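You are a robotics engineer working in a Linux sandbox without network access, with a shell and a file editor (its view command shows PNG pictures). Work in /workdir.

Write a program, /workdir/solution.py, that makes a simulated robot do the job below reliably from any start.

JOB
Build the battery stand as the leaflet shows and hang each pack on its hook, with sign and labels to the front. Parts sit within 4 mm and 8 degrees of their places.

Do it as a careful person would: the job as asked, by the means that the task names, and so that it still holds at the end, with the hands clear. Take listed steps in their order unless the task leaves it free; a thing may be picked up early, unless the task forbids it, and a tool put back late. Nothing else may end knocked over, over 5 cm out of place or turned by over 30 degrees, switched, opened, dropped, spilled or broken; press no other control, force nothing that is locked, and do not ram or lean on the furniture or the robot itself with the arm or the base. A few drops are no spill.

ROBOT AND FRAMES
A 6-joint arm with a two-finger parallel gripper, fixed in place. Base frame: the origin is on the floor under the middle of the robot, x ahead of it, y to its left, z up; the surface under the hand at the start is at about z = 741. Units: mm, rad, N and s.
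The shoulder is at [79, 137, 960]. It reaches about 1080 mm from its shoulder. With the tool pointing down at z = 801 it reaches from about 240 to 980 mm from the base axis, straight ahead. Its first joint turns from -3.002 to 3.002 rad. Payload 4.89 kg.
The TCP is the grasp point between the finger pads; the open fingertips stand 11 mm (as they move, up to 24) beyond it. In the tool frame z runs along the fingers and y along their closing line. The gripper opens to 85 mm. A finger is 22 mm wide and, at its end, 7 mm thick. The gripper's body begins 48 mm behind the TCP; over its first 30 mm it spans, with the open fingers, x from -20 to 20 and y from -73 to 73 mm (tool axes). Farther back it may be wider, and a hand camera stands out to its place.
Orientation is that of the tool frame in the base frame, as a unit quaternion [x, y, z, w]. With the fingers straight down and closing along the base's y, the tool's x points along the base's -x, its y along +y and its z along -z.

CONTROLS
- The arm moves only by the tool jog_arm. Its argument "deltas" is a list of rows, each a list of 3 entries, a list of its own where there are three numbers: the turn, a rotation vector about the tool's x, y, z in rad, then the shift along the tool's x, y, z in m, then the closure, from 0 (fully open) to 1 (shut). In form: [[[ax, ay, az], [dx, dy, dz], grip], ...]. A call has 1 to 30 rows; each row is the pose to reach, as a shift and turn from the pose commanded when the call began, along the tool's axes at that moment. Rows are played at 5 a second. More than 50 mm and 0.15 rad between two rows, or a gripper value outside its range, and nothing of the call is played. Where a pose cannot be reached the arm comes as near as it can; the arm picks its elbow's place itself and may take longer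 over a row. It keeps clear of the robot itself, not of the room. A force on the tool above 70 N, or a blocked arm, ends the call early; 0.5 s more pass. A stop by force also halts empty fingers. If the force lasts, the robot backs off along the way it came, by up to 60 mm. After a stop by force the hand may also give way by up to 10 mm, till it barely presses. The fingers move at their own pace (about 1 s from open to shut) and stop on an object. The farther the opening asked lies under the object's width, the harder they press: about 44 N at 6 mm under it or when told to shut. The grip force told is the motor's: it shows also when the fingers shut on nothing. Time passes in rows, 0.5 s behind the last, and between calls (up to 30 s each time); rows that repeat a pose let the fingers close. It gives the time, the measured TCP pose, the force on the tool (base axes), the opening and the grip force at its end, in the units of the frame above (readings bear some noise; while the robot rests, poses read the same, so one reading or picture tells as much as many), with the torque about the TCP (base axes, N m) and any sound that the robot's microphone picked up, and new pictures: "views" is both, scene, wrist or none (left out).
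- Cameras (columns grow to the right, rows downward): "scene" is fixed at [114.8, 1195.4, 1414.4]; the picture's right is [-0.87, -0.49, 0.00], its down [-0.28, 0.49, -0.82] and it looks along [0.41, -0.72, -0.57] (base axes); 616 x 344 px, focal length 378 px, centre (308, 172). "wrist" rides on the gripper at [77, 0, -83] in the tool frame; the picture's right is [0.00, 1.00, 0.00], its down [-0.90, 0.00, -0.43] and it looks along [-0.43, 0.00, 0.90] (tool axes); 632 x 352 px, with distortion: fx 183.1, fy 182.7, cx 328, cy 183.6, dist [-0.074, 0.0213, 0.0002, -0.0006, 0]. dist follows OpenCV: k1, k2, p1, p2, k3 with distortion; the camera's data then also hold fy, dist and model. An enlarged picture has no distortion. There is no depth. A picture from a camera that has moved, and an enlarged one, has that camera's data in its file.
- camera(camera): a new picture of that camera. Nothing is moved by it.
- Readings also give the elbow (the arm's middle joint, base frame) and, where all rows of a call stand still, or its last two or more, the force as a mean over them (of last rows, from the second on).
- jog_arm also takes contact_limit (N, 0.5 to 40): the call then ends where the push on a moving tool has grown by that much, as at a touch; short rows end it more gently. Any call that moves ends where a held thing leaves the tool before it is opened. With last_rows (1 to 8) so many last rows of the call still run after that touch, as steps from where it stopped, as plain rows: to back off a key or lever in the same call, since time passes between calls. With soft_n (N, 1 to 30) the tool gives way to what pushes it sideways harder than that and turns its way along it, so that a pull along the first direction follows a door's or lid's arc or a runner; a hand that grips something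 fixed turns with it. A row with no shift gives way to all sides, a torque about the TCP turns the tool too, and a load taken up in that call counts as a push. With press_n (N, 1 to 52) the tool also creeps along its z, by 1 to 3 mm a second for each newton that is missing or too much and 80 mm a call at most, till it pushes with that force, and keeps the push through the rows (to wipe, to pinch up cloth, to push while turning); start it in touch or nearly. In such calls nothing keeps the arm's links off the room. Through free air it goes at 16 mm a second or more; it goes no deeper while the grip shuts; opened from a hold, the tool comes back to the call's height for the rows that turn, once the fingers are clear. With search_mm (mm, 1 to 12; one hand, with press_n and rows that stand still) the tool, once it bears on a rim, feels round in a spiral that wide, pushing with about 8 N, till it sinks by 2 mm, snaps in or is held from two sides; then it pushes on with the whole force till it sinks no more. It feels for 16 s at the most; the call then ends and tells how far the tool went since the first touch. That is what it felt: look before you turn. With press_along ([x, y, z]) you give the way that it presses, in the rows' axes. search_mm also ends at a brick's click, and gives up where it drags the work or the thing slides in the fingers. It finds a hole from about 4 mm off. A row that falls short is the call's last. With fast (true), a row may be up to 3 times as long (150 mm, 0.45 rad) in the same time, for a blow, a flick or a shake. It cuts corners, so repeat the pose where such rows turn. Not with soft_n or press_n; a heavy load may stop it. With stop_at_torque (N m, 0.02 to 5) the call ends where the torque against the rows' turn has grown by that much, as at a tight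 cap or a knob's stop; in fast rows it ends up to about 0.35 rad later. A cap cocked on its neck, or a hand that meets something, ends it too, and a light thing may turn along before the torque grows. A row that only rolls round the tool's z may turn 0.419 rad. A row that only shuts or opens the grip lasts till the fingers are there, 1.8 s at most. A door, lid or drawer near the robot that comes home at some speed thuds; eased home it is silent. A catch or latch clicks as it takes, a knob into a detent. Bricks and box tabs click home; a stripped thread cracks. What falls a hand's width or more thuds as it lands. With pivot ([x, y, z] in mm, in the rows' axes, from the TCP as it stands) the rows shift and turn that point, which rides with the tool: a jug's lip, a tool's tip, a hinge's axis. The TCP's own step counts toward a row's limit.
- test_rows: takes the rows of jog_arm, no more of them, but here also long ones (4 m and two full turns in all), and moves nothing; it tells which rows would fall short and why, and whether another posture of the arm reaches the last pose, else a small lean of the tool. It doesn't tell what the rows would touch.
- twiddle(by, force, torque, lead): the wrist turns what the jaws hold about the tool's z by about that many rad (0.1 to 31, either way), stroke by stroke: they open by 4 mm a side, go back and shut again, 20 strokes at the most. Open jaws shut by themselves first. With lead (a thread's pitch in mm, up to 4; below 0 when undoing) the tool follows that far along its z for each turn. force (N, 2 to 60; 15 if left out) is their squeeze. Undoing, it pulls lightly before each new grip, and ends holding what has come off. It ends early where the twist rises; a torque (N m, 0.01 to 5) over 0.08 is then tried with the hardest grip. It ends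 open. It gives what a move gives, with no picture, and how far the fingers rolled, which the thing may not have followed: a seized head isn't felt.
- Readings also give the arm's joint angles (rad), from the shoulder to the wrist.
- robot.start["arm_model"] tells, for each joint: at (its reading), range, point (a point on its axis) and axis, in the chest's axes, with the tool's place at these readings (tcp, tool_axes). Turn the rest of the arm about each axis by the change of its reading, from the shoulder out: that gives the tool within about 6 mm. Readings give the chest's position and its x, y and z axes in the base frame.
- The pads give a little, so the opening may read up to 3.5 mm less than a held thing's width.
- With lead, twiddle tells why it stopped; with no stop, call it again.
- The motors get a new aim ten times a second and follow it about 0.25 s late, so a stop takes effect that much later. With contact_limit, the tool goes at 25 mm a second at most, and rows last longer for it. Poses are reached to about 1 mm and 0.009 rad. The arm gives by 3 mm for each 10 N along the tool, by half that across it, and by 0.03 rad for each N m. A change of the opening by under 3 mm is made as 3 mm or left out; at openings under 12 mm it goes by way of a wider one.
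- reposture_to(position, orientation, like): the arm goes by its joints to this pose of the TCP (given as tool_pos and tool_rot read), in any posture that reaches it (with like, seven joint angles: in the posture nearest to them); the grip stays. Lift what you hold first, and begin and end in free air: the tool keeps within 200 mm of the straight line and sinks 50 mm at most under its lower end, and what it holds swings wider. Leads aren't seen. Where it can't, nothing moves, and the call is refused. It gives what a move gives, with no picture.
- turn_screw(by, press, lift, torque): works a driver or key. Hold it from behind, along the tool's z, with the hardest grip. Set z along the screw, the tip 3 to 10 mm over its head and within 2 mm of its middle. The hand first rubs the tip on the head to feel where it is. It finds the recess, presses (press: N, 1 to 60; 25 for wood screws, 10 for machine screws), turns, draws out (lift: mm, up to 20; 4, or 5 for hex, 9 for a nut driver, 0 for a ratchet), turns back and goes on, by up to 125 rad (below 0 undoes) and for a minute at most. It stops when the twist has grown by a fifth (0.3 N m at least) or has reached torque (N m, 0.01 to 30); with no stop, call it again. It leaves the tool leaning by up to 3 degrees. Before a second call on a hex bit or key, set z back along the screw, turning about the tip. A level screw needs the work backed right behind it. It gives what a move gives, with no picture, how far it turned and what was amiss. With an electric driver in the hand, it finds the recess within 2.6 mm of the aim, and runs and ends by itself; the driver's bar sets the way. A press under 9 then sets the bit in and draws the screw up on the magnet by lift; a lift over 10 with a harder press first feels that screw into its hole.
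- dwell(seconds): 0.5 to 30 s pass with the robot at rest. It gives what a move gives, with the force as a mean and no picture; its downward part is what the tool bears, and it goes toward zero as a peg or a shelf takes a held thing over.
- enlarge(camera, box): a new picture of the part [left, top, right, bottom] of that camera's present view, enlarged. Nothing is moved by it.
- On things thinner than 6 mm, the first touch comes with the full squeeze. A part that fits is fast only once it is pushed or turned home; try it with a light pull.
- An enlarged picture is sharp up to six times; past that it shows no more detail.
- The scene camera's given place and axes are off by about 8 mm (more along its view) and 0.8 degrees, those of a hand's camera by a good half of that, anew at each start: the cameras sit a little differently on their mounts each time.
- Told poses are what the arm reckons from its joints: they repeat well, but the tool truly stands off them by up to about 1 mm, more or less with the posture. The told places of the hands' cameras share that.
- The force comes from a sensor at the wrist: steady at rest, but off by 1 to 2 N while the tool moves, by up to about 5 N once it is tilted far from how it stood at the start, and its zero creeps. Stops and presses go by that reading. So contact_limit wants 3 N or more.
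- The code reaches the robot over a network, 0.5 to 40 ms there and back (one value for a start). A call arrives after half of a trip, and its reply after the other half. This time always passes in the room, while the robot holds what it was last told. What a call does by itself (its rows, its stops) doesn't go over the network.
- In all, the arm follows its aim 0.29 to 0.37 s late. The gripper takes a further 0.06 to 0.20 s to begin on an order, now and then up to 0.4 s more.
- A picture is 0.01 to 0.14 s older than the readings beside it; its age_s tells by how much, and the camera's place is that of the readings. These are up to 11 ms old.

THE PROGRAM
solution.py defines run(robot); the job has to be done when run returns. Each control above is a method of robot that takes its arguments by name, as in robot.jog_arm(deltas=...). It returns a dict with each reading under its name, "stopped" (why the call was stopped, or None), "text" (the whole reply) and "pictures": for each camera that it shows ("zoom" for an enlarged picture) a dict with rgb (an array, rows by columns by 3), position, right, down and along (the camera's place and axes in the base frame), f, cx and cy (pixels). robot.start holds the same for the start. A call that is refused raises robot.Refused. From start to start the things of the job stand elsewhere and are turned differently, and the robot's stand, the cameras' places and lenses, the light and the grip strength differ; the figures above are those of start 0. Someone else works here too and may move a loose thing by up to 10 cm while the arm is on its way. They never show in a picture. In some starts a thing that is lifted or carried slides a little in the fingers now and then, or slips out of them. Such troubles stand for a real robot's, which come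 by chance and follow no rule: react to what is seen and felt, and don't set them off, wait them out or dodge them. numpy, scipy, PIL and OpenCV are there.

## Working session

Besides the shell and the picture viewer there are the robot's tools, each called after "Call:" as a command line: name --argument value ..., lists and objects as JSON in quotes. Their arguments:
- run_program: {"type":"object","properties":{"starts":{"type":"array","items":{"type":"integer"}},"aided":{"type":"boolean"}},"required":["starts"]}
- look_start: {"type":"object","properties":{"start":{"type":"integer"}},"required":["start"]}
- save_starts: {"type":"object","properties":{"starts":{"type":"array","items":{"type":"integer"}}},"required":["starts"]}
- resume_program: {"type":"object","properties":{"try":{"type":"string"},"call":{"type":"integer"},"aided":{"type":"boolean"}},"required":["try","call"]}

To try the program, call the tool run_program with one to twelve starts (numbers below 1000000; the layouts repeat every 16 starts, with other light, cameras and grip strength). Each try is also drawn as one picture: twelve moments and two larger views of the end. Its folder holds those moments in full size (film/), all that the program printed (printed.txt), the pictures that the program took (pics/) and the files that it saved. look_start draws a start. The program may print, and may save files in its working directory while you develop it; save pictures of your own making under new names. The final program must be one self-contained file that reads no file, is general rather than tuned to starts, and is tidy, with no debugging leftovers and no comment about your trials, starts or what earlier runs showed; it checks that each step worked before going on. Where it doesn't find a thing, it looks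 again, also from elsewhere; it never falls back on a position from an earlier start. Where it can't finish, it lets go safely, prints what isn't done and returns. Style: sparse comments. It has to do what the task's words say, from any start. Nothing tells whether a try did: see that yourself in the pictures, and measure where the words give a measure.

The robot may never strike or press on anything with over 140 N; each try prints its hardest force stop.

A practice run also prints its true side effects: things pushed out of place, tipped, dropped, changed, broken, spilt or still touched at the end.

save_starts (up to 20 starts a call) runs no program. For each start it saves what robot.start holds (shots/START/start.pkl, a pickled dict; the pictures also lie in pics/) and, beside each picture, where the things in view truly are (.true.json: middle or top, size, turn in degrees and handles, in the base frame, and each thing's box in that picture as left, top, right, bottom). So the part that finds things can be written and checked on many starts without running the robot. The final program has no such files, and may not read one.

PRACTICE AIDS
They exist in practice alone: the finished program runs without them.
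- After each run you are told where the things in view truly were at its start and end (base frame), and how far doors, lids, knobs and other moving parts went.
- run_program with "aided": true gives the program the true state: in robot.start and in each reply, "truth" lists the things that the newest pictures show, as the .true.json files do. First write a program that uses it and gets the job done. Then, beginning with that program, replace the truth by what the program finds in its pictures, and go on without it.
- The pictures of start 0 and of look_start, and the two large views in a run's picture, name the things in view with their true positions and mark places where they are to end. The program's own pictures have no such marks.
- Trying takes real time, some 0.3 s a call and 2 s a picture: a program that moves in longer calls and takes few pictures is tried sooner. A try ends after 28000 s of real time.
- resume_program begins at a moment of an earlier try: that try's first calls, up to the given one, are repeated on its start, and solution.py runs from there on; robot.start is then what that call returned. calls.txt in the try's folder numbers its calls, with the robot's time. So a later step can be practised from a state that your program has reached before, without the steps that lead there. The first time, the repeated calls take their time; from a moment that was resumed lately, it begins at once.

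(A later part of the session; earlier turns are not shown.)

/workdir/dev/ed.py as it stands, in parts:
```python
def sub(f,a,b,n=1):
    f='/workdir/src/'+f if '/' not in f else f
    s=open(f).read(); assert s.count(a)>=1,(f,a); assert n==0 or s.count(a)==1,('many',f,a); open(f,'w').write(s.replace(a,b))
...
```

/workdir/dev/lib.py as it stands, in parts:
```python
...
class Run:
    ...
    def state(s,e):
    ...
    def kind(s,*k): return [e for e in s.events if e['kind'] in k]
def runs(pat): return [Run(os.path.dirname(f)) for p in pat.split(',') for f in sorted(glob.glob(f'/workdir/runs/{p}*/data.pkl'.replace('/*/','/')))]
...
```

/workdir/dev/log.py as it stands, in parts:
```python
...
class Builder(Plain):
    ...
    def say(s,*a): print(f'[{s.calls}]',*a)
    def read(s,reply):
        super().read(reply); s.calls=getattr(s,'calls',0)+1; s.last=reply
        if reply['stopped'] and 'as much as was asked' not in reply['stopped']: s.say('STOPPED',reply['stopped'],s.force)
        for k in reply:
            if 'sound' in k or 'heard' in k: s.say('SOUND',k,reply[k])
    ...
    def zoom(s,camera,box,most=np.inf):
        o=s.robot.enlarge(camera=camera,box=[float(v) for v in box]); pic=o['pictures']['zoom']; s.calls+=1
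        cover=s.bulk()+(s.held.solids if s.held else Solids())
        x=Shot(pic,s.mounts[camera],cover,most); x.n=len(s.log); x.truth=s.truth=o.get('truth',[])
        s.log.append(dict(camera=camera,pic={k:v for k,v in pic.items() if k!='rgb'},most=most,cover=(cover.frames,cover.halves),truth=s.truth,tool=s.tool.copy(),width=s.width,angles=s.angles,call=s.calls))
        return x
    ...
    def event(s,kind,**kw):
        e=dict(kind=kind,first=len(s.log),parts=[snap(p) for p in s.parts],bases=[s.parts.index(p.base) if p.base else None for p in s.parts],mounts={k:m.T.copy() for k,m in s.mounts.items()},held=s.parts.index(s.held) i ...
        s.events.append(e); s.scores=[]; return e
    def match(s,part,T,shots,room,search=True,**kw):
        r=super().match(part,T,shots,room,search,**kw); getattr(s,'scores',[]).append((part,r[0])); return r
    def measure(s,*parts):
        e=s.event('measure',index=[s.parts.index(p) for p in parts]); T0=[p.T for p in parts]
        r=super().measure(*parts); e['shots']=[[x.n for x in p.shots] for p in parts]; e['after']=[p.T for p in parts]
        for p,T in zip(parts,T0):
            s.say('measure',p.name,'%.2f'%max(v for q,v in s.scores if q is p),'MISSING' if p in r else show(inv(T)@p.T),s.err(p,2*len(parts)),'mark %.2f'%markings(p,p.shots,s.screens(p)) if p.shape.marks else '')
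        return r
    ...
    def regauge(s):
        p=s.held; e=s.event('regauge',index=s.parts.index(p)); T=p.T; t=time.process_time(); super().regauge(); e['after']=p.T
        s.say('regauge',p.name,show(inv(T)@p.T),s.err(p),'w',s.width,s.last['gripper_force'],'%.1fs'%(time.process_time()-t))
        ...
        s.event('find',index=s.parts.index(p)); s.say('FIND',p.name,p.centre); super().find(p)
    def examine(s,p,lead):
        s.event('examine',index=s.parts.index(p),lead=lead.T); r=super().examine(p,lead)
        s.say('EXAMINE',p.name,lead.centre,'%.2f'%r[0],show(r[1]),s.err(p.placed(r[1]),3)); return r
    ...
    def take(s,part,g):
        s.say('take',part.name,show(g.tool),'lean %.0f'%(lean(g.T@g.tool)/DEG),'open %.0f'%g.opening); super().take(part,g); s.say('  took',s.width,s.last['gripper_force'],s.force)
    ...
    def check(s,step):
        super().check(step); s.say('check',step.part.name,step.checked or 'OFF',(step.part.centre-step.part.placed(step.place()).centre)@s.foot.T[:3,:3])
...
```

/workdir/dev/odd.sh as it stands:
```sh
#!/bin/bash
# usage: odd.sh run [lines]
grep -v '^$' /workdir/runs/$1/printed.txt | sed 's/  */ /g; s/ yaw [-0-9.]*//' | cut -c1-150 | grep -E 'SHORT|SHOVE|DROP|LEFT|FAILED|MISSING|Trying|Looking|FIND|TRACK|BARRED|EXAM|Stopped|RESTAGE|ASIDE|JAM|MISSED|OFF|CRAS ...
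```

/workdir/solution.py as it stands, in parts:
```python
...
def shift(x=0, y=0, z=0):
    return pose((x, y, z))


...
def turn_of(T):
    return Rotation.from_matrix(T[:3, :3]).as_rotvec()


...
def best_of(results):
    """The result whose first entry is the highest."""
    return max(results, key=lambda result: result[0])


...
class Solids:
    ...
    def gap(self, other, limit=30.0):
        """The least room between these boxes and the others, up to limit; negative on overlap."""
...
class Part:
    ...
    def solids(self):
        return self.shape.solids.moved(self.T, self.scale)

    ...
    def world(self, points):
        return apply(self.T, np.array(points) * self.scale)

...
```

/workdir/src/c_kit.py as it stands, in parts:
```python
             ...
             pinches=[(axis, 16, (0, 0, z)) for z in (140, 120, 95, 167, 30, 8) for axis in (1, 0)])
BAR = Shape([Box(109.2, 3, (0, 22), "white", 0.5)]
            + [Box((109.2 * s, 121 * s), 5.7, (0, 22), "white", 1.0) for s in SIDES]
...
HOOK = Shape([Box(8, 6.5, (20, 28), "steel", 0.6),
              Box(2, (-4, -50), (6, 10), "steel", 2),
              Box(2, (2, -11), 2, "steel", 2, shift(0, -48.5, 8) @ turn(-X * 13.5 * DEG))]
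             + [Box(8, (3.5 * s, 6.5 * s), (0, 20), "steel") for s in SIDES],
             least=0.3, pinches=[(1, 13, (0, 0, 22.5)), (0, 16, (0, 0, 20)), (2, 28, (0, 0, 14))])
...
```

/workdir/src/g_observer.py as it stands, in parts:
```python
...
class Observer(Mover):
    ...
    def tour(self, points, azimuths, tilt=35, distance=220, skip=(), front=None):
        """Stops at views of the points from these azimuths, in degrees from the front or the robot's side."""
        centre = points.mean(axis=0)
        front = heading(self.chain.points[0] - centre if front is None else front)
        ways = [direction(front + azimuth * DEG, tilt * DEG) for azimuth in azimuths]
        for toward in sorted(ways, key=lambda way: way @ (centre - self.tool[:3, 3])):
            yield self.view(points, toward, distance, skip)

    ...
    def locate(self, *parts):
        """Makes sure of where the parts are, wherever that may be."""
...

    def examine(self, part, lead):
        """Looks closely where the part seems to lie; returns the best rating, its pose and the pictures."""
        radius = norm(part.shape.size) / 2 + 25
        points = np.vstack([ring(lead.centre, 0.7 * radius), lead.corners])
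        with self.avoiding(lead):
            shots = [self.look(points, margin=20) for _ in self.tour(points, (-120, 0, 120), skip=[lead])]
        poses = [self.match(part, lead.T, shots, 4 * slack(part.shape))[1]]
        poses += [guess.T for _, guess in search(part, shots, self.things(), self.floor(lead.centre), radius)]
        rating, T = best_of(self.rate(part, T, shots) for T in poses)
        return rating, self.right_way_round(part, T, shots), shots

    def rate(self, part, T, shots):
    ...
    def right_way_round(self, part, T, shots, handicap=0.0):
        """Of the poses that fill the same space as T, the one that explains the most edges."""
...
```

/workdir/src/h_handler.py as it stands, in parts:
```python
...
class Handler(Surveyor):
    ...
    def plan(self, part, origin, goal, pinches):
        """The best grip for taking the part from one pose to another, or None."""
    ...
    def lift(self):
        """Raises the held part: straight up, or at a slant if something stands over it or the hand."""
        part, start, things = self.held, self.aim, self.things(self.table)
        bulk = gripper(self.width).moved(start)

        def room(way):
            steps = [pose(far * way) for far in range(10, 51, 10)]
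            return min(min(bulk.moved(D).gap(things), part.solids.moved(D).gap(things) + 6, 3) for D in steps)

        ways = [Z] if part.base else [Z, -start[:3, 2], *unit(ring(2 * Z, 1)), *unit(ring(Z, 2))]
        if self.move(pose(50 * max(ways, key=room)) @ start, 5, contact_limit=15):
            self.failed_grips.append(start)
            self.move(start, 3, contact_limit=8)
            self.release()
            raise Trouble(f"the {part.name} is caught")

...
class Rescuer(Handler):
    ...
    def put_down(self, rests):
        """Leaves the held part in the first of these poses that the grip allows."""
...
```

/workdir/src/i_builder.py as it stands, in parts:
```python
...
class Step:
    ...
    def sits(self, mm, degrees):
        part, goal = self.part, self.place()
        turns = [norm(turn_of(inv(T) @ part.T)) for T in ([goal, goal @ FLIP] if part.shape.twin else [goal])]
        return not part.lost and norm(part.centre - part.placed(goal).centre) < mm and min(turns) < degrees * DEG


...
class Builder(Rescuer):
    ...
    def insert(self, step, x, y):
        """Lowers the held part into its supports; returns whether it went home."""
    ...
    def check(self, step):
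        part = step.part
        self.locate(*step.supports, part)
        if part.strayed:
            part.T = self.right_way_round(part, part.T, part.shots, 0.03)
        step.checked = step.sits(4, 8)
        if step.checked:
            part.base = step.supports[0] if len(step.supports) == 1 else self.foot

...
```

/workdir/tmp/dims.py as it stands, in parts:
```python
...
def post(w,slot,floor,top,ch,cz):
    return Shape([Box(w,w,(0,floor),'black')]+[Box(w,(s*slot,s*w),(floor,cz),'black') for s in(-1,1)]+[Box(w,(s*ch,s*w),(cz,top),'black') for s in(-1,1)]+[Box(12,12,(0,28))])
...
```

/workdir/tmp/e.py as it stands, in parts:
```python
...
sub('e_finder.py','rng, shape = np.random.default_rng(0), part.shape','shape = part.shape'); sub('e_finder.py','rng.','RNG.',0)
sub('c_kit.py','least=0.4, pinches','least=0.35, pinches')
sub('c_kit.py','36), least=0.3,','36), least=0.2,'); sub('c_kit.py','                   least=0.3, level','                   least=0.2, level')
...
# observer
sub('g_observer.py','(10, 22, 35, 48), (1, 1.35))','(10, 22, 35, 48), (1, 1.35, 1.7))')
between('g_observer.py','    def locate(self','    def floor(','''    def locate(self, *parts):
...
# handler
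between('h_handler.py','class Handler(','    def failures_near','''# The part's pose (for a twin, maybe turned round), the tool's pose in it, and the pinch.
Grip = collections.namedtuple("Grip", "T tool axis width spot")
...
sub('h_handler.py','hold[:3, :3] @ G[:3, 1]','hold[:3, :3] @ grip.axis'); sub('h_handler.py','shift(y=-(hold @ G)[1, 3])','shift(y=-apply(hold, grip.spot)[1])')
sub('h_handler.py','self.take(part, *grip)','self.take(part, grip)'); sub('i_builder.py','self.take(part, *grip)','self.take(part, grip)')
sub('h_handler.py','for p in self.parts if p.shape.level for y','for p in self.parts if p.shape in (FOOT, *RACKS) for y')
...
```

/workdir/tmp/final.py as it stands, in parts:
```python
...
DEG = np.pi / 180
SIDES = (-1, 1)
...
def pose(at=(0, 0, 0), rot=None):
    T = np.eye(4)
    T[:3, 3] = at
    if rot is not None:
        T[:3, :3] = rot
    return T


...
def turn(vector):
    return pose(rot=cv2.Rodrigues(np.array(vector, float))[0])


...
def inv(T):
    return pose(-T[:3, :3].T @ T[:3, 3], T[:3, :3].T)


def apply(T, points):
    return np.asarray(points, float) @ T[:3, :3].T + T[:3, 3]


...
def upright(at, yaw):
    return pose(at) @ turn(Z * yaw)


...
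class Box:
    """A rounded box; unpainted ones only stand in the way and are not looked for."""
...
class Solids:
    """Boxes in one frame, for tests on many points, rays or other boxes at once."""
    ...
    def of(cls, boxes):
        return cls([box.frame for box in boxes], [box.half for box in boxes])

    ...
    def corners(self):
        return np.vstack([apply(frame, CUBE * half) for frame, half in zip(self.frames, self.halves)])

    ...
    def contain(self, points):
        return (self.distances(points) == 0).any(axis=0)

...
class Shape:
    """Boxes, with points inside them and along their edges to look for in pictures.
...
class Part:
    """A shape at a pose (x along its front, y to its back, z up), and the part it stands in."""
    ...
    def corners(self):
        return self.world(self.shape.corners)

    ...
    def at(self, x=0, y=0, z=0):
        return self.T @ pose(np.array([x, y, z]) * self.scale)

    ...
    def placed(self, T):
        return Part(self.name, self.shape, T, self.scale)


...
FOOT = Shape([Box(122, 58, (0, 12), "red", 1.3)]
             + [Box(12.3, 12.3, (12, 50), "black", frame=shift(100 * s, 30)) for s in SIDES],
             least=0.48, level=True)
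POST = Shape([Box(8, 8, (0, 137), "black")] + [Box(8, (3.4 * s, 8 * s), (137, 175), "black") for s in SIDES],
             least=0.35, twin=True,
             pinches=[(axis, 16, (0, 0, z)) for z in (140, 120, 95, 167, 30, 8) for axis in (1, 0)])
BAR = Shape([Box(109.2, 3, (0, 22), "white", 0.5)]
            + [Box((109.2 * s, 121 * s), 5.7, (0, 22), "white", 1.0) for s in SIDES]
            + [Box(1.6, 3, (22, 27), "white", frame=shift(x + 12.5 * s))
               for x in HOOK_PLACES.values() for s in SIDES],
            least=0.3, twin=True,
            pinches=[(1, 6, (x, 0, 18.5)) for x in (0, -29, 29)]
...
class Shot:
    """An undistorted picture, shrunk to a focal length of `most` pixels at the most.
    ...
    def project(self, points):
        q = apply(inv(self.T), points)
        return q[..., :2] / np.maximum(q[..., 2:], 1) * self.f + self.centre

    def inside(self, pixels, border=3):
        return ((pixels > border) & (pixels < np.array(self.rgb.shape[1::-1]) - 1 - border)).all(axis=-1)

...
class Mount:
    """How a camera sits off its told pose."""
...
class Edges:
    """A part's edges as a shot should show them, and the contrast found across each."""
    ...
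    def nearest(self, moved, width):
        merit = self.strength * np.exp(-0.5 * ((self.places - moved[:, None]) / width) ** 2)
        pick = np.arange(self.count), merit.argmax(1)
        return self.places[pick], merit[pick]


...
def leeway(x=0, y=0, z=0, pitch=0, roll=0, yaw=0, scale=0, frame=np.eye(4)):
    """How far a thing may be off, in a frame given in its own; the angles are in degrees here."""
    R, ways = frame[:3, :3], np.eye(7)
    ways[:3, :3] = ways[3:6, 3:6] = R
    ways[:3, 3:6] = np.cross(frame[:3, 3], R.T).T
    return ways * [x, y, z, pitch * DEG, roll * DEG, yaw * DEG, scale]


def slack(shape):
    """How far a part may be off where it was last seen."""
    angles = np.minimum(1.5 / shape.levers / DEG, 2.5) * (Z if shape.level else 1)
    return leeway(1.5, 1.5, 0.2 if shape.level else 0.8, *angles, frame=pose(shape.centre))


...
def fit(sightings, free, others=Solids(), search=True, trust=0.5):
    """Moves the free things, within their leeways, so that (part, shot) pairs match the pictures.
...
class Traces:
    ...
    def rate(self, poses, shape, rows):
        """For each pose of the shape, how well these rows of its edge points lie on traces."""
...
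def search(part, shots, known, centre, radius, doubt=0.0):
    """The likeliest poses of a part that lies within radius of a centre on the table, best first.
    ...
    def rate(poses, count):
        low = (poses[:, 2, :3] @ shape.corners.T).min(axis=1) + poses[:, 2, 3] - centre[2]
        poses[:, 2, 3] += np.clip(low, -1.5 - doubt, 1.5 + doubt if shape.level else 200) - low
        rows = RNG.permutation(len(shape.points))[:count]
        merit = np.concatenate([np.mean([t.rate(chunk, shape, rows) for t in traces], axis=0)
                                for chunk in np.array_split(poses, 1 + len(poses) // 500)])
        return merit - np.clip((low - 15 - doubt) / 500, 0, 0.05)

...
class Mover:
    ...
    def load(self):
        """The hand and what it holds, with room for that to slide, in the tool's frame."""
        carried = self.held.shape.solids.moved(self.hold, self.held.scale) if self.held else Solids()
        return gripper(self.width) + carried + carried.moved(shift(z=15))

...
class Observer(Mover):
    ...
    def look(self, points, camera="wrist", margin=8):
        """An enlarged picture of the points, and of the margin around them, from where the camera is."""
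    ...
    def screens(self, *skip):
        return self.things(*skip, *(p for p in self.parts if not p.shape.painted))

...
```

```bash
cd /workdir && cat > dev/t_tell.py <<'E'
exec(open('/workdir/dev/lib.py').read())
TELL={POST:Box(9,3.5,(136,176)),BAR:Box(100,4,(22.2,28))}
def tell(part,shots,others):
    m=[];w=[]
    for shot in shots:
        e=Edges(part,shot,part.solids+others+shot.cover)
        if not e.count: continue
        e.measure(4); k=Solids.of([TELL[part.shape]]).contain(e.local)
        m+=list(e.nearest(np.zeros(e.count),1.)[1][k]); w+=list(e.weight[k])
    return (np.dot(m,w)/sum(w) if len(m) else np.nan),len(m)
def alts(part):
    body = Solids.of([box for box in part.shape.painted if box.half.max() > 5]).corners() * part.scale
    size, middle = np.ptp(body, axis=0), pose((body.min(axis=0) + body.max(axis=0)) / 2)
    Qs=[np.eye(4),turn(Z*np.pi/2),turn(X*np.pi),turn(X*np.pi)@turn(Z*np.pi/2)] if part.shape is POST else [np.eye(4),turn(X*np.pi)]
    return [middle@Q@inv(middle) for Q in Qs]
if __name__=='__main__':
  rows=[]
  for R in runs('02,031,037'):
    for k,e in enumerate(R.events):
        if e['kind']!='measure' or 'after' not in e: continue
        names=[e['parts'][i][0] for i in e['index']]
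        if names[-1] not in('post','cross bar') or len(names)<2 or names==['post','post']: continue
        try:
            B=R.state(e)
            for i,T in zip(e['index'],e['after']): B.parts[i].T=T
            p=B.parts[e['index'][-1]]; shots=[B.shot(n) for n in e['shots'][-1]]
        except Exception as x: print(R.name,x); break
        sc=B.match(p,p.T,shots,leeway(),False)[0]
        if sc<p.shape.least: continue
        v=[tell(p.placed(B.match(p,p.T@Q,shots,slack(p.shape),False)[1]),shots,B.screens(p)) for Q in alts(p)]
        rows.append((p.name,R.name,k,sc,v))
  pickle.dump(rows,open('tmp/tell.pkl','wb'))
  for n in ('post','cross bar'):
    r=[x for x in rows if x[0]==n]; A=np.array([[a for a,_ in x[4]] for x in r]); N=np.array([[a for _,a in x[4]] for x in r])
    print(n,len(r),'count',N.mean(0),N.min(0)); print(np.nanpercentile(A,[0,1,5,50,95,99,100],axis=0).T)
    for x in sorted(r,key=lambda x:x[4][0][0]-x[4][1][0])[:6]: print(x[1],x[2],'%.2f'%x[3],np.array(x[4]).ravel())
E
time timeout 560 python dev/t_tell.py 2>&1 | tail -40
```

```text
post 204 count [111.23 113.87   8.59   8.76] [23 65  0  0]
[[0.21 0.24 0.29 0.41 0.68 0.72 0.74]
 [0.01 0.01 0.03 0.05 0.14 0.21 0.25]
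 [0.   0.01 0.03 0.08 0.16 0.35 0.93]
 [0.02 0.02 0.03 0.08 0.36 0.74 0.88]]
037/1014 13 0.69 [  0.21  69.     0.04 154.     0.17  10.     0.09  10.  ]
023/11 13 0.65 [  0.21  64.     0.02 132.     0.15   5.     0.4   10.  ]
020/11 13 0.69 [  0.23  64.     0.01 132.     0.1    5.     0.42  10.  ]
021/54 25 0.64 [  0.28 119.     0.06 107.     0.09  10.     0.09  10.  ]
031/214 19 0.67 [  0.3  119.     0.07 110.     0.08  10.     0.08  10.  ]
026/59 23 0.63 [  0.32 118.     0.09 109.     0.08  10.     0.19  10.  ]
cross bar 98 count [397.07 191.11] [344 149]
[[0.34 0.36 0.43 0.54 0.62 0.64 0.64]
 [0.04 0.05 0.07 0.13 0.38 0.4  0.41]]
025/16 37 0.52 [  0.47 344.     0.39 158.  ]
021/48 38 0.54 [  0.51 344.     0.41 158.  ]
024/16 32 0.53 [  0.48 344.     0.37 158.  ]
023/0 25 0.56 [  0.5  344.     0.37 152.  ]
037/1008 25 0.56 [  0.53 344.     0.39 153.  ]
031/208 26 0.57 [  0.52 344.     0.38 152.  ]
real	0m52.271s
user	0m48.077s
sys	0m1.229s
```

```bash
cd /workdir && sed -i 's/Box(9,3.5,(136,176))/Box(9,3.5,(139,176))/' dev/t_tell.py && cat > dev/t_tell2.py <<'E'
__name__='x'; exec(open('/workdir/dev/t_tell.py').read())
import re
rows=[]
for R in runs('017,02,031,037'):
    lines=[l for l in open(R.d+'/printed.txt') if ' EXAMINE ' in l]
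    for e,l in zip(R.kind('examine'),lines):
        name=e['parts'][e['index']][0]
        if name not in ('post','cross bar'): continue
        g=[np.array(x.split(),float) for x in re.findall(r'\[([-0-9. e+]+)\]',l)]; sc=float(re.search(r'\] (-?\d\.\d\d) \[',l)[1])
        if sc<SH[name].least: continue
        B=R.state(e); p=B.parts[e['index']]; T=pose(g[2])@turn(g[3]*DEG); shots=[B.look() for _ in range(3)]
        v=[];old=[]
        for Q in alts(p):
            r,U=B.rate(p,T@Q,shots); q=p.placed(U); v.append(tell(q,shots,B.screens(p)))
            old.append((r-.15-.08*(U[2,2]<-.9))*sum(Edges(q,s,q.solids+B.screens(p)+s.cover).count for s in shots))
        framed=min(s.inside(s.project(p.placed(T).corners)).mean() for s in shots)
        rows.append((name,R.name,e['call'],sc,T[2,2],framed,np.array(v),np.array(old)))
pickle.dump(rows,open('tmp/tell2.pkl','wb'))
sm=lambda v:(np.nan_to_num(v[:,0])*v[:,1]+.17*20)/(v[:,1]+20)
for n in ('post','cross bar'):
    r=[x for x in rows if x[0]==n]; print(n,len(r),'unframed',sum(x[5]<1 for x in r))
    for x in sorted(r,key=lambda x:sm(x[6])[0]-sm(x[6])[1:].max())[:9]: print(' ',x[1],x[2],x[3],'up %.1f framed %.2f'%x[4:6],sm(x[6]),x[6][:,1],x[7].round())
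E
time timeout 560 python dev/t_tell2.py 2>&1 | tail -40
```

```text
post 65 unframed 12
  026/40 337 0.41 up 0.0 framed 0.17 [0.16 0.44 0.14 0.29] [ 36.  29. 132. 108.] [66. 73. 66. 82.]
  026/40 347 0.37 up 0.0 framed 1.00 [0.14 0.34 0.2  0.37] [108.  88.  97.  82.] [118.  91. 136. 124.]
  026/40 477 0.42 up 0.0 framed 1.00 [0.3  0.51 0.35 0.41] [110.  91. 116.  73.] [77. 39. 54. 29.]
  026/40 307 0.42 up 0.0 framed 1.00 [0.26 0.46 0.38 0.45] [109.  82. 124.  88.] [71. 30. 55. 58.]
  026/42 516 0.41 up 0.0 framed 1.00 [0.38 0.4  0.56 0.51] [69. 25. 40. 42.] [80. 24. 58. 38.]
  026/42 896 0.41 up -0.0 framed 0.83 [0.3  0.47 0.24 0.35] [27. 45.  3. 28.] [61. 20. 19. 13.]
  026/40 506 0.37 up 0.0 framed 0.83 [0.39 0.55 0.3  0.46] [128. 120.  78.  59.] [39. 93. 24. 43.]
  026/42 482 0.55 up 0.0 framed 0.83 [0.57 0.55 0.7  0.55] [41. 35. 42. 42.] [93. 31. 99. 48.]
  026/42 780 0.44 up -0.0 framed 1.00 [0.26 0.34 0.18 0.13] [ 83.  46. 101.  46.] [141. 145. 136. 108.]
cross bar 79 unframed 18
  024/25 229 0.31 up 1.0 framed 1.00 [0.21 0.48] [553. 237.] [88. 53.]
  024/25 176 0.35 up 1.0 framed 0.82 [0.22 0.49] [553. 249.] [121.  86.]
  025/25 167 0.31 up 1.0 framed 0.83 [0.22 0.47] [554. 242.] [91. 63.]
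  025/25 176 0.34 up 1.0 framed 1.00 [0.24 0.48] [565. 229.] [119.  70.]
  017/11 113 0.66 up -1.0 framed 1.00 [0.4  0.58] [ 12. 549.] [228. 543.]
  017/27 279 0.63 up -1.0 framed 1.00 [0.43 0.6 ] [ 34. 543.] [229. 529.]
  024/16 179 0.64 up 1.0 framed 1.00 [0.54 0.58] [608.  72.] [538. 265.]
  020/2 151 0.35 up 1.0 framed 0.71 [0.35 0.37] [443. 206.] [174.  34.]
  026/59 187 0.61 up 1.0 framed 1.00 [0.53 0.5 ] [543.  34.] [507. 232.]
real	1m15.080s
user	2m0.273s
sys	0m0.840s
```

```bash
cd /workdir && python - <<'E'
import pickle, numpy as np
np.set_printoptions(precision=2,suppress=True,linewidth=170)
rows=pickle.load(open('tmp/tell2.pkl','rb'))
for n,lo in (('post',.47),('cross bar',.4)):
    r=[x for x in rows if x[0]==n and x[3]>lo and x[1]>'02']; print(n,len(r),'unframed',sum(x[5]<1 for x in r))
    key=lambda x:(np.nan_to_num(x[6][:,0])-.2)*x[6][:,1]
    for x in sorted(r,key=lambda x:key(x)[0]-key(x)[1:].max())[:12 if n=='post' else 5]: print(' ',x[1],x[2],x[3],'up %.1f fr %.2f'%x[4:6],x[6][:,0],key(x).round(),x[7].round())
E
```

```text
post 35 unframed 2
  026/42 482 0.55 up 0.0 fr 0.83 [0.77 0.77 0.95 0.74] [23. 20. 32. 22.] [93. 31. 99. 48.]
  031/232 119 0.71 up 0.0 fr 1.00 [0.27 0.04 0.26 0.05] [  5. -21.   3. -17.] [270. 234. 269. 229.]
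  023/1 1330 0.49 up 1.0 fr 1.00 [0.28 0.08 0.1  0.28] [  8. -15.  -3.   6.] [172. 109.  65.  74.]
  026/42 308 0.66 up -0.0 fr 1.00 [0.24 0.06 0.13 0.03] [  2. -10.  -2.  -6.] [167. 153. 137. 133.]
  026/42 162 0.57 up 0.0 fr 1.00 [0.18 0.03 0.01 0.07] [ -1. -22.  -6. -14.] [161. 119. 130. 129.]
  026/40 79 0.69 up 0.0 fr 1.00 [0.26 0.06 0.19 0.06] [  7. -20.  -1. -20.] [342. 295. 335. 309.]
  026/35 77 0.69 up -0.0 fr 1.00 [0.38 0.12 0.13 0.28] [21. -8. -8.  7.] [246. 229. 218. 242.]
  026/42 120 0.55 up 0.0 fr 1.00 [0.52 0.1  0.19 0.06] [ 14. -10.  -0. -14.] [149. 119. 143. 138.]
  027/40 78 0.75 up 0.0 fr 1.00 [0.3  0.03 0.16 0.09] [ 11. -21.  -4. -14.] [375. 307. 354. 326.]
  027/67 128 0.73 up -0.0 fr 1.00 [0.32 0.04 0.16 0.05] [ 13. -21.  -5. -19.] [364. 301. 352. 318.]
  031/202 114 0.62 up 1.0 fr 1.00 [0.34 0.13 0.17 0.1 ] [17. -9. -1. -3.] [255. 214. 142. 141.]
  023/9 120 0.58 up 1.0 fr 1.00 [0.35 0.09  nan  nan] [ 19. -14.  -0.  -0.] [224. 143. 131. 129.]
cross bar 64 unframed 12
  023/2 214 0.42 up 1.0 fr 0.71 [0.46 0.37] [124.  36.] [251.  26.]
  024/17 168 0.44 up 1.0 fr 1.00 [0.48 0.27] [152.  17.] [336.  92.]
  037/1003 181 0.63 up -0.0 fr 1.00 [0.49 0.16] [130. -10.] [496. 264.]
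  025/17 171 0.47 up -0.0 fr 1.00 [0.44 0.16] [125. -16.] [384. 233.]
  020/2 171 0.42 up 1.0 fr 1.00 [0.49 0.32] [179.  29.] [357.  43.]
```

```bash
cd /workdir && cat > dev/t_slot.py <<'E'
exec(open('/workdir/dev/lib.py').read())
import json
SLOT = Shape([], outlines=[((x0, 3.4 * s, z0), (x1, 3.4 * s, 175), -s * Y, "black") for s in SIDES
                           for x0, z0, x1 in ((-8, 175, 8), (-8, 165, -8), (8, 165, 8))])
def sc(T,k,shot):
    p=Part('slot',SLOT,T,k); v=apply(inv(T),shot.T[:3,3])-170*Z
    return np.degrees(np.arctan2(abs(v[1]),abs(v[0]))),fit([(p,shot)],{p:leeway(.5,.5,.5)},search=False)
rows=[]
for R in runs('02,031,037'):
    for k,e in enumerate(R.events):
        if e['kind']!='measure' or 'after' not in e or [e['parts'][i][0] for i in e['index']]!=['foot','post']: continue
        B=R.state(e)
        for i,T in zip(e['index'],e['after']): B.parts[i].T=T
        p=B.parts[e['index'][-1]]; shots=[B.shot(n) for n in e['shots'][-1]]
        if B.match(p,p.T,shots,leeway(),False)[0]<.35: continue
        rows+=[(q,*sc(p.T@turn(Z*q*np.pi/2),p.scale,s)) for s in shots for q in (0,1)]
A=np.array(rows)
for a in range(0,90,15):
    print(a,*[(len(v),np.percentile(v,[0,5,50,95,100])) for q in (0,1) for v in [A[(A[:,0]==q)&(A[:,1]>=a)&(A[:,1]<a+15),2]] if len(v)])
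for n in (126,131,181,185):
    f=f'runs/041_start2001/pics/{n}_zoom'; pic=json.load(open(f+'.json')); pic['rgb']=np.array(Image.open(f+'.png').convert('RGB'))
    m=Mount(); s=Shot(pic,m,Solids()); k=.97; p=Part('post',POST,upright((581,377,832+87.5*k),-140*DEG)@turn(X*np.pi),k)
    r=[fit([(p,s)],{m:leeway(4,4,4,.5,.5,.5)},Part('f',FOOT,upright((496,434,760-25*k),-50*DEG),k).solids) for _ in range(2)]
    T=p.at(z=175)@turn(X*np.pi); print(n,'%.2f'%r[1],np.array([sc(T@turn(Z*q*np.pi/2),k,s) for q in (0,1)]).ravel())
E
time python dev/t_slot.py
```

```text
0 (54, array([0.33, 0.59, 0.68, 0.76, 0.82])) (86, array([0.01, 0.01, 0.03, 0.05, 0.07]))
15 (74, array([0.12, 0.26, 0.39, 0.53, 0.54])) (38, array([0.03, 0.04, 0.06, 0.09, 0.11]))
30 (82, array([0.11, 0.14, 0.32, 0.45, 0.46])) (74, array([0.04, 0.05, 0.07, 0.1 , 0.1 ]))
45 (74, array([0.17, 0.19, 0.26, 0.33, 0.34])) (82, array([0.03, 0.05, 0.08, 0.12, 0.14]))
60 (38, array([0.21, 0.21, 0.24, 0.29, 0.3 ])) (74, array([0.04, 0.06, 0.1 , 0.2 , 0.22]))
75 (86, array([0.2 , 0.2 , 0.31, 0.39, 0.43])) (54, array([0.19, 0.2 , 0.23, 0.33, 0.35]))
126 0.90 [17.11  0.04 72.89  0.37]
131 0.78 [58.11  0.16 31.89  0.06]
181 0.89 [18.48  0.03 71.52  0.13]
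185 0.79 [61.97  0.17 28.03  0.05]
real	0m13.429s
user	0m13.285s
sys	0m0.539s
```

```bash
cd /workdir && python - <<'E'
import sys; sys.path.insert(0,'dev')
from ed import *
sub('c_kit.py','''BAR = Shape(''','''SLOT = Shape([], least=0.22, outlines=[((x, 3.4 * s, z), (end, 3.4 * s, 175), -s * Y, "black") for s in SIDES
                                       for x, z, end in ((-8, 175, 8), (-8, 165, -8), (8, 165, 8))])
BAR = Shape(''')
sub('g_observer.py','def examine(self, part, lead):','def examine(self, part, lead, follow=True):')
sub('g_observer.py','''        return rating, self.right_way_round(part, T, shots), shots
''','''        framed = all(shot.inside(shot.project(part.placed(T).corners)).all() for shot in shots)
        if follow and rating > part.shape.least and not framed:
            return self.examine(part, part.placed(T), False)
        return rating, self.right_way_round(part, T, shots), shots
''')
s=open('src/g_observer.py').read()
s+='''
    def sight_fork(self, post):
        """A standing post's pose, by which way its fork can be seen through; upside down if by neither."""
        slot, top = Part("slot", SLOT, scale=post.scale), post.world(SLOT.points)
        fits = [(SLOT.least, post.at(z=POST.size[2]) @ turn(X * np.pi))]
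        for _ in self.tour(top, range(0, 360, 90), skip=[post], front=post.T[:3, 0]):
            shot = self.look(top)
            x, y = np.abs(apply(inv(post.T), shot.T[:3, 3])[:2])
            T = post.T if x > y else post.T @ turn(Z * np.pi / 2)
            fits.append((self.match(slot, T, [shot], leeway(0.7, 0.7, 0.5))[0], T))
        return best_of(fits)[1]
'''
open('src/g_observer.py','w').write(s)
sub('i_builder.py','''        if part.strayed:
            part.T = self.right''','''        if part.strayed and part.shape is POST and step.sits(4, 8):
            part.T = self.sight_fork(part)
        elif part.strayed:
            part.T = self.right''')
sub('h_handler.py','''        ways = [Z] if part.base else [Z,''','''        in_socket = part.solids.gap(things) < -12
        ways = [Z] if in_socket else [Z,''')
sub('/workdir/dev/log.py','''def examine(s,p,lead):
        s.event('examine',index=s.parts.index(p),lead=lead.T); r=super().examine(p,lead)''','''def sight_fork(s,p):
        s.event('fork',index=s.parts.index(p)); r=super().sight_fork(p); s.say('FORK',[round(float(v),2) for _,v in s.scores],turn_of(inv(p.T)@r)/DEG); return r
    def examine(s,p,lead,*a):
        s.event('examine',index=s.parts.index(p),lead=lead.T); r=super().examine(p,lead,*a)''')
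E
sed -i "s/SHORT|SHOVE/FORK|WRONG|SHORT|SHOVE/" dev/odd.sh
cat > dev/flip.py <<'E'


Logged=Builder
class Builder(Logged):
    """Puts the posts in wrongly on purpose, to exercise the fork check."""
    def __init__(s,robot):
        super().__init__(robot); s.rng=np.random.default_rng(int(robot.start['pictures']['scene']['rgb'].sum())); s.done=[]
    def perform(s,step):
        p=step.part
        if p.shape is HOOK: s.steps=s.steps[:3]; return
        if p.shape is POST and p not in s.done:
            if not s.held:
                s.locate(p)
                rests=[r for r in s.rests(p) if abs(r[2,2])<.5]
                for i in s.rng.permutation(len(rests)):
                    g=s.plan(p,p.T,rests[i],POST.pinches)
                    if g: break
                s.take(p,g); s.lift(); s.regauge(); s.put_down([rests[i]]+rests); s.locate(p)
                s.done.append(p); k=s.rng.choice(4,p=[.1,.2,.35,.35]); m=shift(z=87.5*p.scale)
                p.T=p.T@m@turn(X*np.pi*(k//2))@turn(Z*np.pi/2*(k%2))@inv(m); p.strayed=True; s.say('WRONG',['none','quarter','upside','both'][k])
        super().perform(step)
E
cat src/*.py dev/log.py dev/flip.py > solution.py; python -c "import runpy; runpy.run_path('solution.py')"
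```

```text
(no output)
```

Call:
run_program --starts '[2001,2003,2006,2008,2009,2004]' --aided true

```text
start 2001: the program ran to its end; ended at 1098 s after 600 calls; force stops 0; side effects: none; picture: runs/042_start2001/film.png
truly, at the start (base frame, mm): stand foot middle [496.0, 434.0, 760.0], turned -50.0 degrees; forked post middle [671.0, 748.0, 828.0], turned -101.0 degrees; forked post middle [652.0, 653.0, 828.0], turned -101.0 degrees; cross bar middle [545.0, 723.0, 756.0], turned -101.0 degrees; header sign middle [604.0, 712.0, 776.0], turned -101.0 degrees; display hook middle [540.0, 246.0, 770.0], turned -94.0 degrees; battery pack middle [629.0, 165.0, 788.0], turned -94.0 degrees; display hook middle [535.0, 171.0, 770.0], turned -94.0 degrees; battery pack middle [624.0, 89.0, 788.0], turned -94.0 degrees; display hook middle [530.0, 95.0, 770.0], turned -94.0 degrees; battery pack middle [633.0, 241.0, 788.0], turned -94.0 degrees; frame parts board middle [604.0, 712.0, 753.0], turned -101.0 degrees
truly, at the end (base frame, mm): stand foot middle [504.0, 412.0, 760.0], turned -48.0 degrees; forked post middle [590.0, 359.0, 832.0], turned -49.0 degrees; forked post middle [461.0, 505.0, 832.0], turned -49.0 degrees; cross bar middle [525.0, 433.0, 894.0], turned -48.0 degrees; header sign middle [604.0, 712.0, 776.0], turned -101.0 degrees; display hook middle [540.0, 245.0, 770.0], turned -93.0 degrees; battery pack middle [629.0, 164.0, 788.0], turned -93.0 degrees; display hook middle [535.0, 169.0, 770.0], turned -93.0 degrees; battery pack middle [624.0, 88.0, 788.0], turned -93.0 degrees; display hook middle [531.0, 93.0, 770.0], turned -93.0 degrees; battery pack middle [633.0, 239.0, 788.0], turned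 -93.0 degrees

start 2003: the program ran to its end; ended at 916 s after 530 calls; force stops 0; side effects: none; picture: runs/042_start2003/film.png
truly, at the start (base frame, mm): stand foot middle [565.0, 221.0, 754.0], turned 129.0 degrees; forked post middle [432.0, 561.0, 822.0], turned -47.0 degrees; forked post middle [498.0, 490.0, 822.0], turned -47.0 degrees; cross bar middle [379.0, 446.0, 751.0], turned -47.0 degrees; header sign middle [423.0, 486.0, 771.0], turned -47.0 degrees; display hook middle [731.0, 104.0, 765.0], turned -47.0 degrees; battery pack middle [850.0, 112.0, 782.0], turned -47.0 degrees; display hook middle [782.0, 49.0, 765.0], turned -47.0 degrees; battery pack middle [901.0, 57.0, 782.0], turned -47.0 degrees; display hook middle [833.0, -6.0, 765.0], turned -47.0 degrees; battery pack middle [799.0, 167.0, 782.0], turned -47.0 degrees; frame parts board middle [423.0, 486.0, 748.0], turned -47.0 degrees; stand leaflet middle [559.0, 668.0, 863.0], turned -49.0 degrees
truly, at the end (base frame, mm): stand foot middle [566.0, 241.0, 754.0], turned 123.0 degrees; forked post middle [595.0, 144.0, 826.0], turned -57.0 degrees; forked post middle [489.0, 306.0, 826.0], turned 123.0 degrees; cross bar middle [542.0, 225.0, 887.0], turned -57.0 degrees; header sign middle [423.0, 486.0, 771.0], turned -47.0 degrees; display hook middle [731.0, 104.0, 765.0], turned -47.0 degrees; battery pack middle [850.0, 112.0, 782.0], turned -47.0 degrees; display hook middle [782.0, 49.0, 765.0], turned -47.0 degrees; battery pack middle [901.0, 57.0, 782.0], turned -47.0 degrees; display hook middle [833.0, -6.0, 765.0], turned -47.0 degrees; battery pack middle [799.0, 167.0, 782.0], turned -47.0 degrees

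start 2006: the program ran to its end; ended at 819 s after 483 calls; force stops 0; side effects: none; picture: runs/042_start2006/film.png
truly, at the start (base frame, mm): stand foot middle [663.0, 211.0, 766.0], turned 23.0 degrees; forked post middle [792.0, 540.0, 835.0], turned -86.0 degrees; forked post middle [798.0, 443.0, 835.0], turned -86.0 degrees; cross bar middle [677.0, 484.0, 763.0], turned -86.0 degrees; header sign middle [737.0, 488.0, 783.0], turned -86.0 degrees; display hook middle [669.0, 6.0, 776.0], turned -94.0 degrees; battery pack middle [757.0, -76.0, 794.0], turned -94.0 degrees; display hook middle [664.0, -70.0, 776.0], turned -94.0 degrees; battery pack middle [752.0, -152.0, 794.0], turned -94.0 degrees; display hook middle [658.0, -145.0, 776.0], turned -94.0 degrees; battery pack middle [762.0, 0.0, 794.0], turned -94.0 degrees; hook and battery board middle [704.0, -72.0, 762.0], turned -94.0 degrees
truly, at the end (base frame, mm): stand foot middle [663.0, 211.0, 766.0], turned 23.0 degrees; forked post middle [562.0, 200.0, 839.0], turned -157.0 degrees; forked post middle [741.0, 275.0, 839.0], turned -157.0 degrees; cross bar middle [652.0, 238.0, 900.0], turned -157.0 degrees; header sign middle [737.0, 488.0, 783.0], turned -86.0 degrees; display hook middle [669.0, 6.0, 776.0], turned -94.0 degrees; battery pack middle [757.0, -76.0, 794.0], turned -94.0 degrees; display hook middle [664.0, -70.0, 776.0], turned -94.0 degrees; battery pack middle [752.0, -152.0, 794.0], turned -94.0 degrees; display hook middle [658.0, -145.0, 776.0], turned -94.0 degrees; battery pack middle [762.0, 0.0, 794.0], turned -94.0 degrees

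start 2008: the program ran to its end; ended at 1142 s after 682 calls; force stops 0; side effects: none; picture: runs/042_start2008/film.png
truly, at the start (base frame, mm): stand foot middle [216.0, 609.0, 766.0], turned 51.0 degrees; forked post middle [61.0, 920.0, 832.0], turned -48.0 degrees; forked post middle [122.0, 850.0, 832.0], turned -48.0 degrees; cross bar middle [7.0, 810.0, 763.0], turned -48.0 degrees; header sign middle [50.0, 848.0, 782.0], turned -48.0 degrees; display hook middle [333.0, 478.0, 776.0], turned -53.0 degrees; battery pack middle [448.0, 473.0, 793.0], turned -53.0 degrees; display hook middle [376.0, 420.0, 776.0], turned -53.0 degrees; battery pack middle [491.0, 415.0, 793.0], turned -53.0 degrees; display hook middle [420.0, 362.0, 776.0], turned -53.0 degrees; battery pack middle [405.0, 531.0, 793.0], turned -53.0 degrees; hook and battery board middle [407.0, 443.0, 762.0], turned -53.0 degrees
truly, at the end (base frame, mm): stand foot middle [222.0, 622.0, 766.0], turned 51.0 degrees; forked post middle [143.0, 566.0, 835.0], turned -129.0 degrees; forked post middle [259.0, 712.0, 835.0], turned -129.0 degrees; cross bar middle [201.0, 640.0, 894.0], turned -129.0 degrees; header sign middle [50.0, 848.0, 782.0], turned -48.0 degrees; display hook middle [333.0, 478.0, 776.0], turned -53.0 degrees; battery pack middle [448.0, 473.0, 793.0], turned -53.0 degrees; display hook middle [376.0, 420.0, 776.0], turned -53.0 degrees; battery pack middle [491.0, 415.0, 793.0], turned -53.0 degrees; display hook middle [420.0, 362.0, 776.0], turned -53.0 degrees; battery pack middle [405.0, 531.0, 793.0], turned -53.0 degrees; hook and battery board middle [407.0, 443.0, 762.0], turned -53.0 degrees

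start 2009: the program ran to its end; ended at 1069 s after 410 calls; force stops 0; side effects: none; picture: runs/042_start2009/film.png
truly, at the start (base frame, mm): stand foot middle [470.0, -357.0, 770.0], turned -122.0 degrees; forked post middle [788.0, -197.0, 836.0], turned -134.0 degrees; forked post middle [723.0, -264.0, 836.0], turned -134.0 degrees; cross bar middle [673.0, -152.0, 767.0], turned -134.0 degrees; header sign middle [715.0, -192.0, 786.0], turned -134.0 degrees; display hook middle [341.0, -505.0, 780.0], turned -136.0 degrees; battery pack middle [351.0, -620.0, 797.0], turned -136.0 degrees; display hook middle [288.0, -556.0, 780.0], turned -136.0 degrees; battery pack middle [299.0, -671.0, 797.0], turned -136.0 degrees; display hook middle [236.0, -607.0, 780.0], turned -136.0 degrees; battery pack middle [403.0, -569.0, 797.0], turned -136.0 degrees; hook and battery board middle [315.0, -584.0, 766.0], turned -136.0 degrees
truly, at the end (base frame, mm): stand foot middle [470.0, -357.0, 770.0], turned -122.0 degrees; forked post middle [444.0, -451.0, 840.0], turned -122.0 degrees; forked post middle [543.0, -292.0, 840.0], turned 148.0 degrees; cross bar middle [673.0, -152.0, 767.0], turned -134.0 degrees; header sign middle [715.0, -192.0, 786.0], turned -134.0 degrees; display hook middle [341.0, -505.0, 780.0], turned -136.0 degrees; battery pack middle [351.0, -620.0, 797.0], turned -136.0 degrees; display hook middle [288.0, -556.0, 780.0], turned -136.0 degrees; battery pack middle [299.0, -671.0, 797.0], turned -136.0 degrees; display hook middle [236.0, -607.0, 780.0], turned -136.0 degrees; battery pack middle [403.0, -569.0, 797.0], turned -136.0 degrees; frame parts board middle [715.0, -192.0, 763.0],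 turned -134.0 degrees

start 2004: the program ran to its end; ended at 862 s after 502 calls; force stops 0; side effects: none; picture: runs/042_start2004/film.png
truly, at the start (base frame, mm): stand foot middle [412.0, 454.0, 766.0], turned -58.0 degrees; forked post middle [262.0, 787.0, 836.0], turned -47.0 degrees; forked post middle [330.0, 714.0, 836.0], turned -47.0 degrees; cross bar middle [207.0, 668.0, 762.0], turned -47.0 degrees; header sign middle [252.0, 710.0, 783.0], turned -47.0 degrees; display hook middle [594.0, 304.0, 776.0], turned -44.0 degrees; battery pack middle [716.0, 319.0, 795.0], turned -44.0 degrees; display hook middle [650.0, 250.0, 776.0], turned -44.0 degrees; battery pack middle [772.0, 265.0, 795.0], turned -44.0 degrees; display hook middle [705.0, 196.0, 776.0], turned -44.0 degrees; battery pack middle [660.0, 373.0, 795.0], turned -44.0 degrees; frame parts board middle [252.0, 710.0, 759.0], turned -47.0 degrees
truly, at the end (base frame, mm): stand foot middle [415.0, 441.0, 766.0], turned -56.0 degrees; forked post middle [495.0, 375.0, 840.0], turned -56.0 degrees; forked post middle [384.0, 540.0, 840.0], turned 124.0 degrees; cross bar middle [439.0, 457.0, 903.0], turned -56.0 degrees; header sign middle [252.0, 710.0, 783.0], turned -47.0 degrees; display hook middle [594.0, 304.0, 776.0], turned -44.0 degrees; battery pack middle [716.0, 319.0, 795.0], turned -44.0 degrees; display hook middle [650.0, 250.0, 776.0], turned -44.0 degrees; battery pack middle [772.0, 265.0, 795.0], turned -44.0 degrees; display hook middle [705.0, 196.0, 776.0], turned -44.0 degrees; battery pack middle [660.0, 373.0, 795.0], turned -44.0 degrees; frame parts board middle [252.0, 710.0, 759.0], turned -47.0 degrees
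```

```bash
cd /workdir; for n in 2009 2001 2003 2004 2006 2008; do echo == $n; dev/odd.sh 042_start$n 60 | grep -vE 'EXAMINE|FIND|LEFT' | cut -c1-105 | head -19; done
```

```text
== 2009
[68] WRONG none
[122] FORK [0.69, 0.03, 0.02, 0.76] [0. 0. 0.]
[158] WRONG both
[212] FORK [0.02, 0.02, 0.02, 0.01] [180. 0. -0.]
[212] check post OFF [-0.2 0.1 -1.1]
[224] RESTAGE post [-0. -0. -1.] [-87.1 -47.4 92.1]
Trying again: there is no free way for the arm.
[239] RESTAGE post [-0. -0. -1.] [-87.1 -47.5 92. ]
Trying again: there is no free way for the arm.
[254] RESTAGE post [ 0. -0. -1.] [-87.2 -47.3 92. ]
Trying again: there is no free way for the arm.
[269] RESTAGE post [ 0. -0. -1.] [-87.1 -47.6 92. ]
Trying again: there is no free way for the arm.
[284] RESTAGE post [ 0. -0. -1.] [-86.9 -47.6 91.8]
Trying again: there is no free way for the arm.
[299] RESTAGE post [-0. -0. -1.] [-87.2 -47.4 91.8]
Trying again: there is no free way for the arm.
[314] RESTAGE post [ 0. -0. -1.] [-87.3 -47.4 91.9]
Trying again: there is no free way for the arm.
== 2001
[59] lower left 3.6 [-0.4 -0.8 0.9] [0.21, -0.17, -0.03] JAM
[68] WRONG upside
[80] RESTAGE post [-0. 1. -0.] [ -0.3 139.8 7.2]
[155] FORK [0.02, 0.01, 0.02, 0.02] [180. -0. 0.]
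[155] check post OFF [ 0.2 -0.2 -0.7]
[167] RESTAGE post [-0. -0. -1.] [61.2 -4.5 95.8]
[247] FORK [0.67, 0.03, 0.02, 0.74] [0. 0. 0.]
[286] WRONG upside
[298] RESTAGE post [ 0. 1. -0.] [ -1.4 139.3 7.2]
[380] FORK [0.02, 0.01, 0.03, 0.01] [180. -0. -0.]
[380] check post OFF [ 0.1 -0.3 -0.2]
[393] RESTAGE post [-0. -0. -1.] [ -81.9 -137.4 96. ]
[424] measure foot 0.15 MISSING ERR [-22.4 8.6 -0.2] tilt 0.0/0 BIG 
[436] TRACK foot [21.3 -7.9 -0.1][0. 0. 1.8] ERR [-1.1 0.8 -0.3] tilt 0.0/0
[448] RESTAGE post [-0. -0. -1.] [ 152.3 -190. 83.8]
[465] STOPPED stopped in row 18: the held thing left the tool; the commanded pose is now the measured one
[465] SOUND heard thud
Trying again: the post slipped out of the fingers.
[538] FORK [0.65, 0.03, 0.02, 0.62] [0. 0. 0.]
== 2003
[70] WRONG upside
[95] STOPPED stopped in row 30: the held thing left the tool; the commanded pose is now the measured one 
[95] SOUND heard thud
Trying again: the post slipped out of the fingers.
[135] STOPPED stopped in row 4: the held thing left the tool; the commanded pose is now the measured one 
[135] SOUND heard thud
Trying again: the post slipped out of the fingers.
[197] FORK [0.01, 0.77, 0.83, 0.01] [0. 0. 0.]
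[217] STOPPED stopped in row 12: the held thing left the tool; the commanded pose is now the measured one
[217] SOUND heard thud
Trying again: the post slipped out of the fingers.
[272] WRONG quarter
[305] lower left 34.6 [-0.4 0.9 0.7] [-0.12, -0.1, 0.03] JAM
[325] measure post 0.25 MISSING ERR [-11.1 -1. -0. ] tilt 0.0/180 BIG 
[337] TRACK foot [0. 0. 0.][0. 0. 0.] ERR [-0.8 -0.8 0.3] tilt 0.0/0
[343] measure post 0.14 MISSING ERR [-11.1 -1. -0. ] tilt 0.0/180 BIG 
[352] check post OFF [10.2 0.5 -0.7]
[379] confirm foot 0.12 FAILED ERR [-0.4 -0.8 0.3] tilt 0.0/0
[390] TRACK foot [ 14.3 -13.6 -0.8][ 0. 0. -6.3] ERR [-0.8 -1. -0.5] tilt 0.0/0
== 2004
[67] WRONG upside
[124] FORK [0.01, 0.01, 0.01, 0.01] [180. 0. 0.]
[124] check post OFF [ 0.5 0.2 -0.2]
[136] RESTAGE post [ 0. -0. -1.] [ 95.8 -60.7 99.3]
[167] measure foot 0.23 MISSING ERR [27.1 2.2 0.3] tilt 0.0/0 BIG 
[178] TRACK foot [-26.5 -2.2 0. ][0. 0. 2.] ERR [ 0.6 -0. 0.3] tilt 0.0/0
[234] FORK [0.68, 0.02, 0.01, 0.62] [0. 0. 0.]
[269] WRONG upside
[325] FORK [0.0, 0.02, 0.01, 0.01] [180. -0. 0.]
[325] check post OFF [-0.6 0.1 -1. ]
[337] RESTAGE post [ 0. -0. -1.] [-127.1 -16.5 99.3]
[368] measure foot 0.20 MISSING ERR [-38.4 3.5 0.3] tilt 0.0/0 BIG 
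[379] TRACK foot [39. -4.3 -0.3][ 0. 0. -0.4] ERR [ 0.5 -0.8 0. ] tilt 0.0/0
[439] FORK [0.66, 0.01, 0.01, 0.65] [0. 0. 0.]
The stand is built and the packs hang on their hooks.
== 2006
[70] WRONG upside
[105] lower left 35.0 [ 0.7 -2.9 -1. ] [0.5, 0.12, -0.08] JAM
[112] lower left 35.2 [ 0.6 -2.5 -0.9] [0.53, 0.1, -0.1] JAM
[142] FORK [0.01, 0.01, 0.01, 0.01] [180. 0. -0.]
[142] check post OFF [ 0.3 1.5 -1.1]
[154] RESTAGE post [ 0. -0. -1.] [ 15.6 -153.3 94.5]
[232] FORK [0.69, 0.02, 0.02, 0.7] [0. 0. 0.]
[272] WRONG upside
[327] FORK [0.02, 0.01, 0.08, 0.01] [180. -0. 0.]
[327] check post OFF [ 0.7 0.3 -1. ]
[340] RESTAGE post [ 0. 0. -1.] [-70.2 20.9 94.4]
[418] FORK [0.75, 0.03, 0.02, 0.47] [0. 0. 0.]
The stand is built and the packs hang on their hooks.
== 2008
[69] WRONG quarter
[94] SHORT every row is in reach | clock: 146.6 tool_pos: [272.6, 368.2, 808.3] tool_rot: [0.029, 0.923, 
Trying again: the post is caught.
[159] FORK [0.77, 0.01, 0.01, 0.68] [ 0. -0. 90.]
[159] check post OFF [-0.2 -0.8 -1.3]
[217] FORK [0.01, 0.72, 0.57, 0.01] [0. 0. 0.]
[254] WRONG both
[267] RESTAGE post [-1. -0. 0.] [-133.6 -189.9 8.9]
Trying again: something is in the way of the post.
Trying again: something is in the way of the post.
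Trying again: something is in the way of the post.
[411] FORK [0.0, 0.0, 0.01, 0.0] [180. 0. 0.]
[411] check post OFF [ 0.4 -0.7 0.1]
[424] RESTAGE post [ 0. -0. -1.] [-21.9 53.5 94.2]
[455] measure foot 0.27 MISSING ERR [-14.5 -2. 1.7] tilt 0.0/0 BIG 
[467] TRACK foot [13.1 3.5 -1.3][ 0. 0. -0.3] ERR [-1.4 1.4 0.4] tilt 0.0/0
[499] lower left 34.9 [-1.1 0.7 0.3] [0.01, -0.04, -0.01] JAM
[507] lower left 34.5 [-1.3 0.7 0.3] [0.01, -0.05, -0.01] JAM
[536] FORK [0.01, 0.74, 0.62, 0.01] [ 0. -0. 90.]
```

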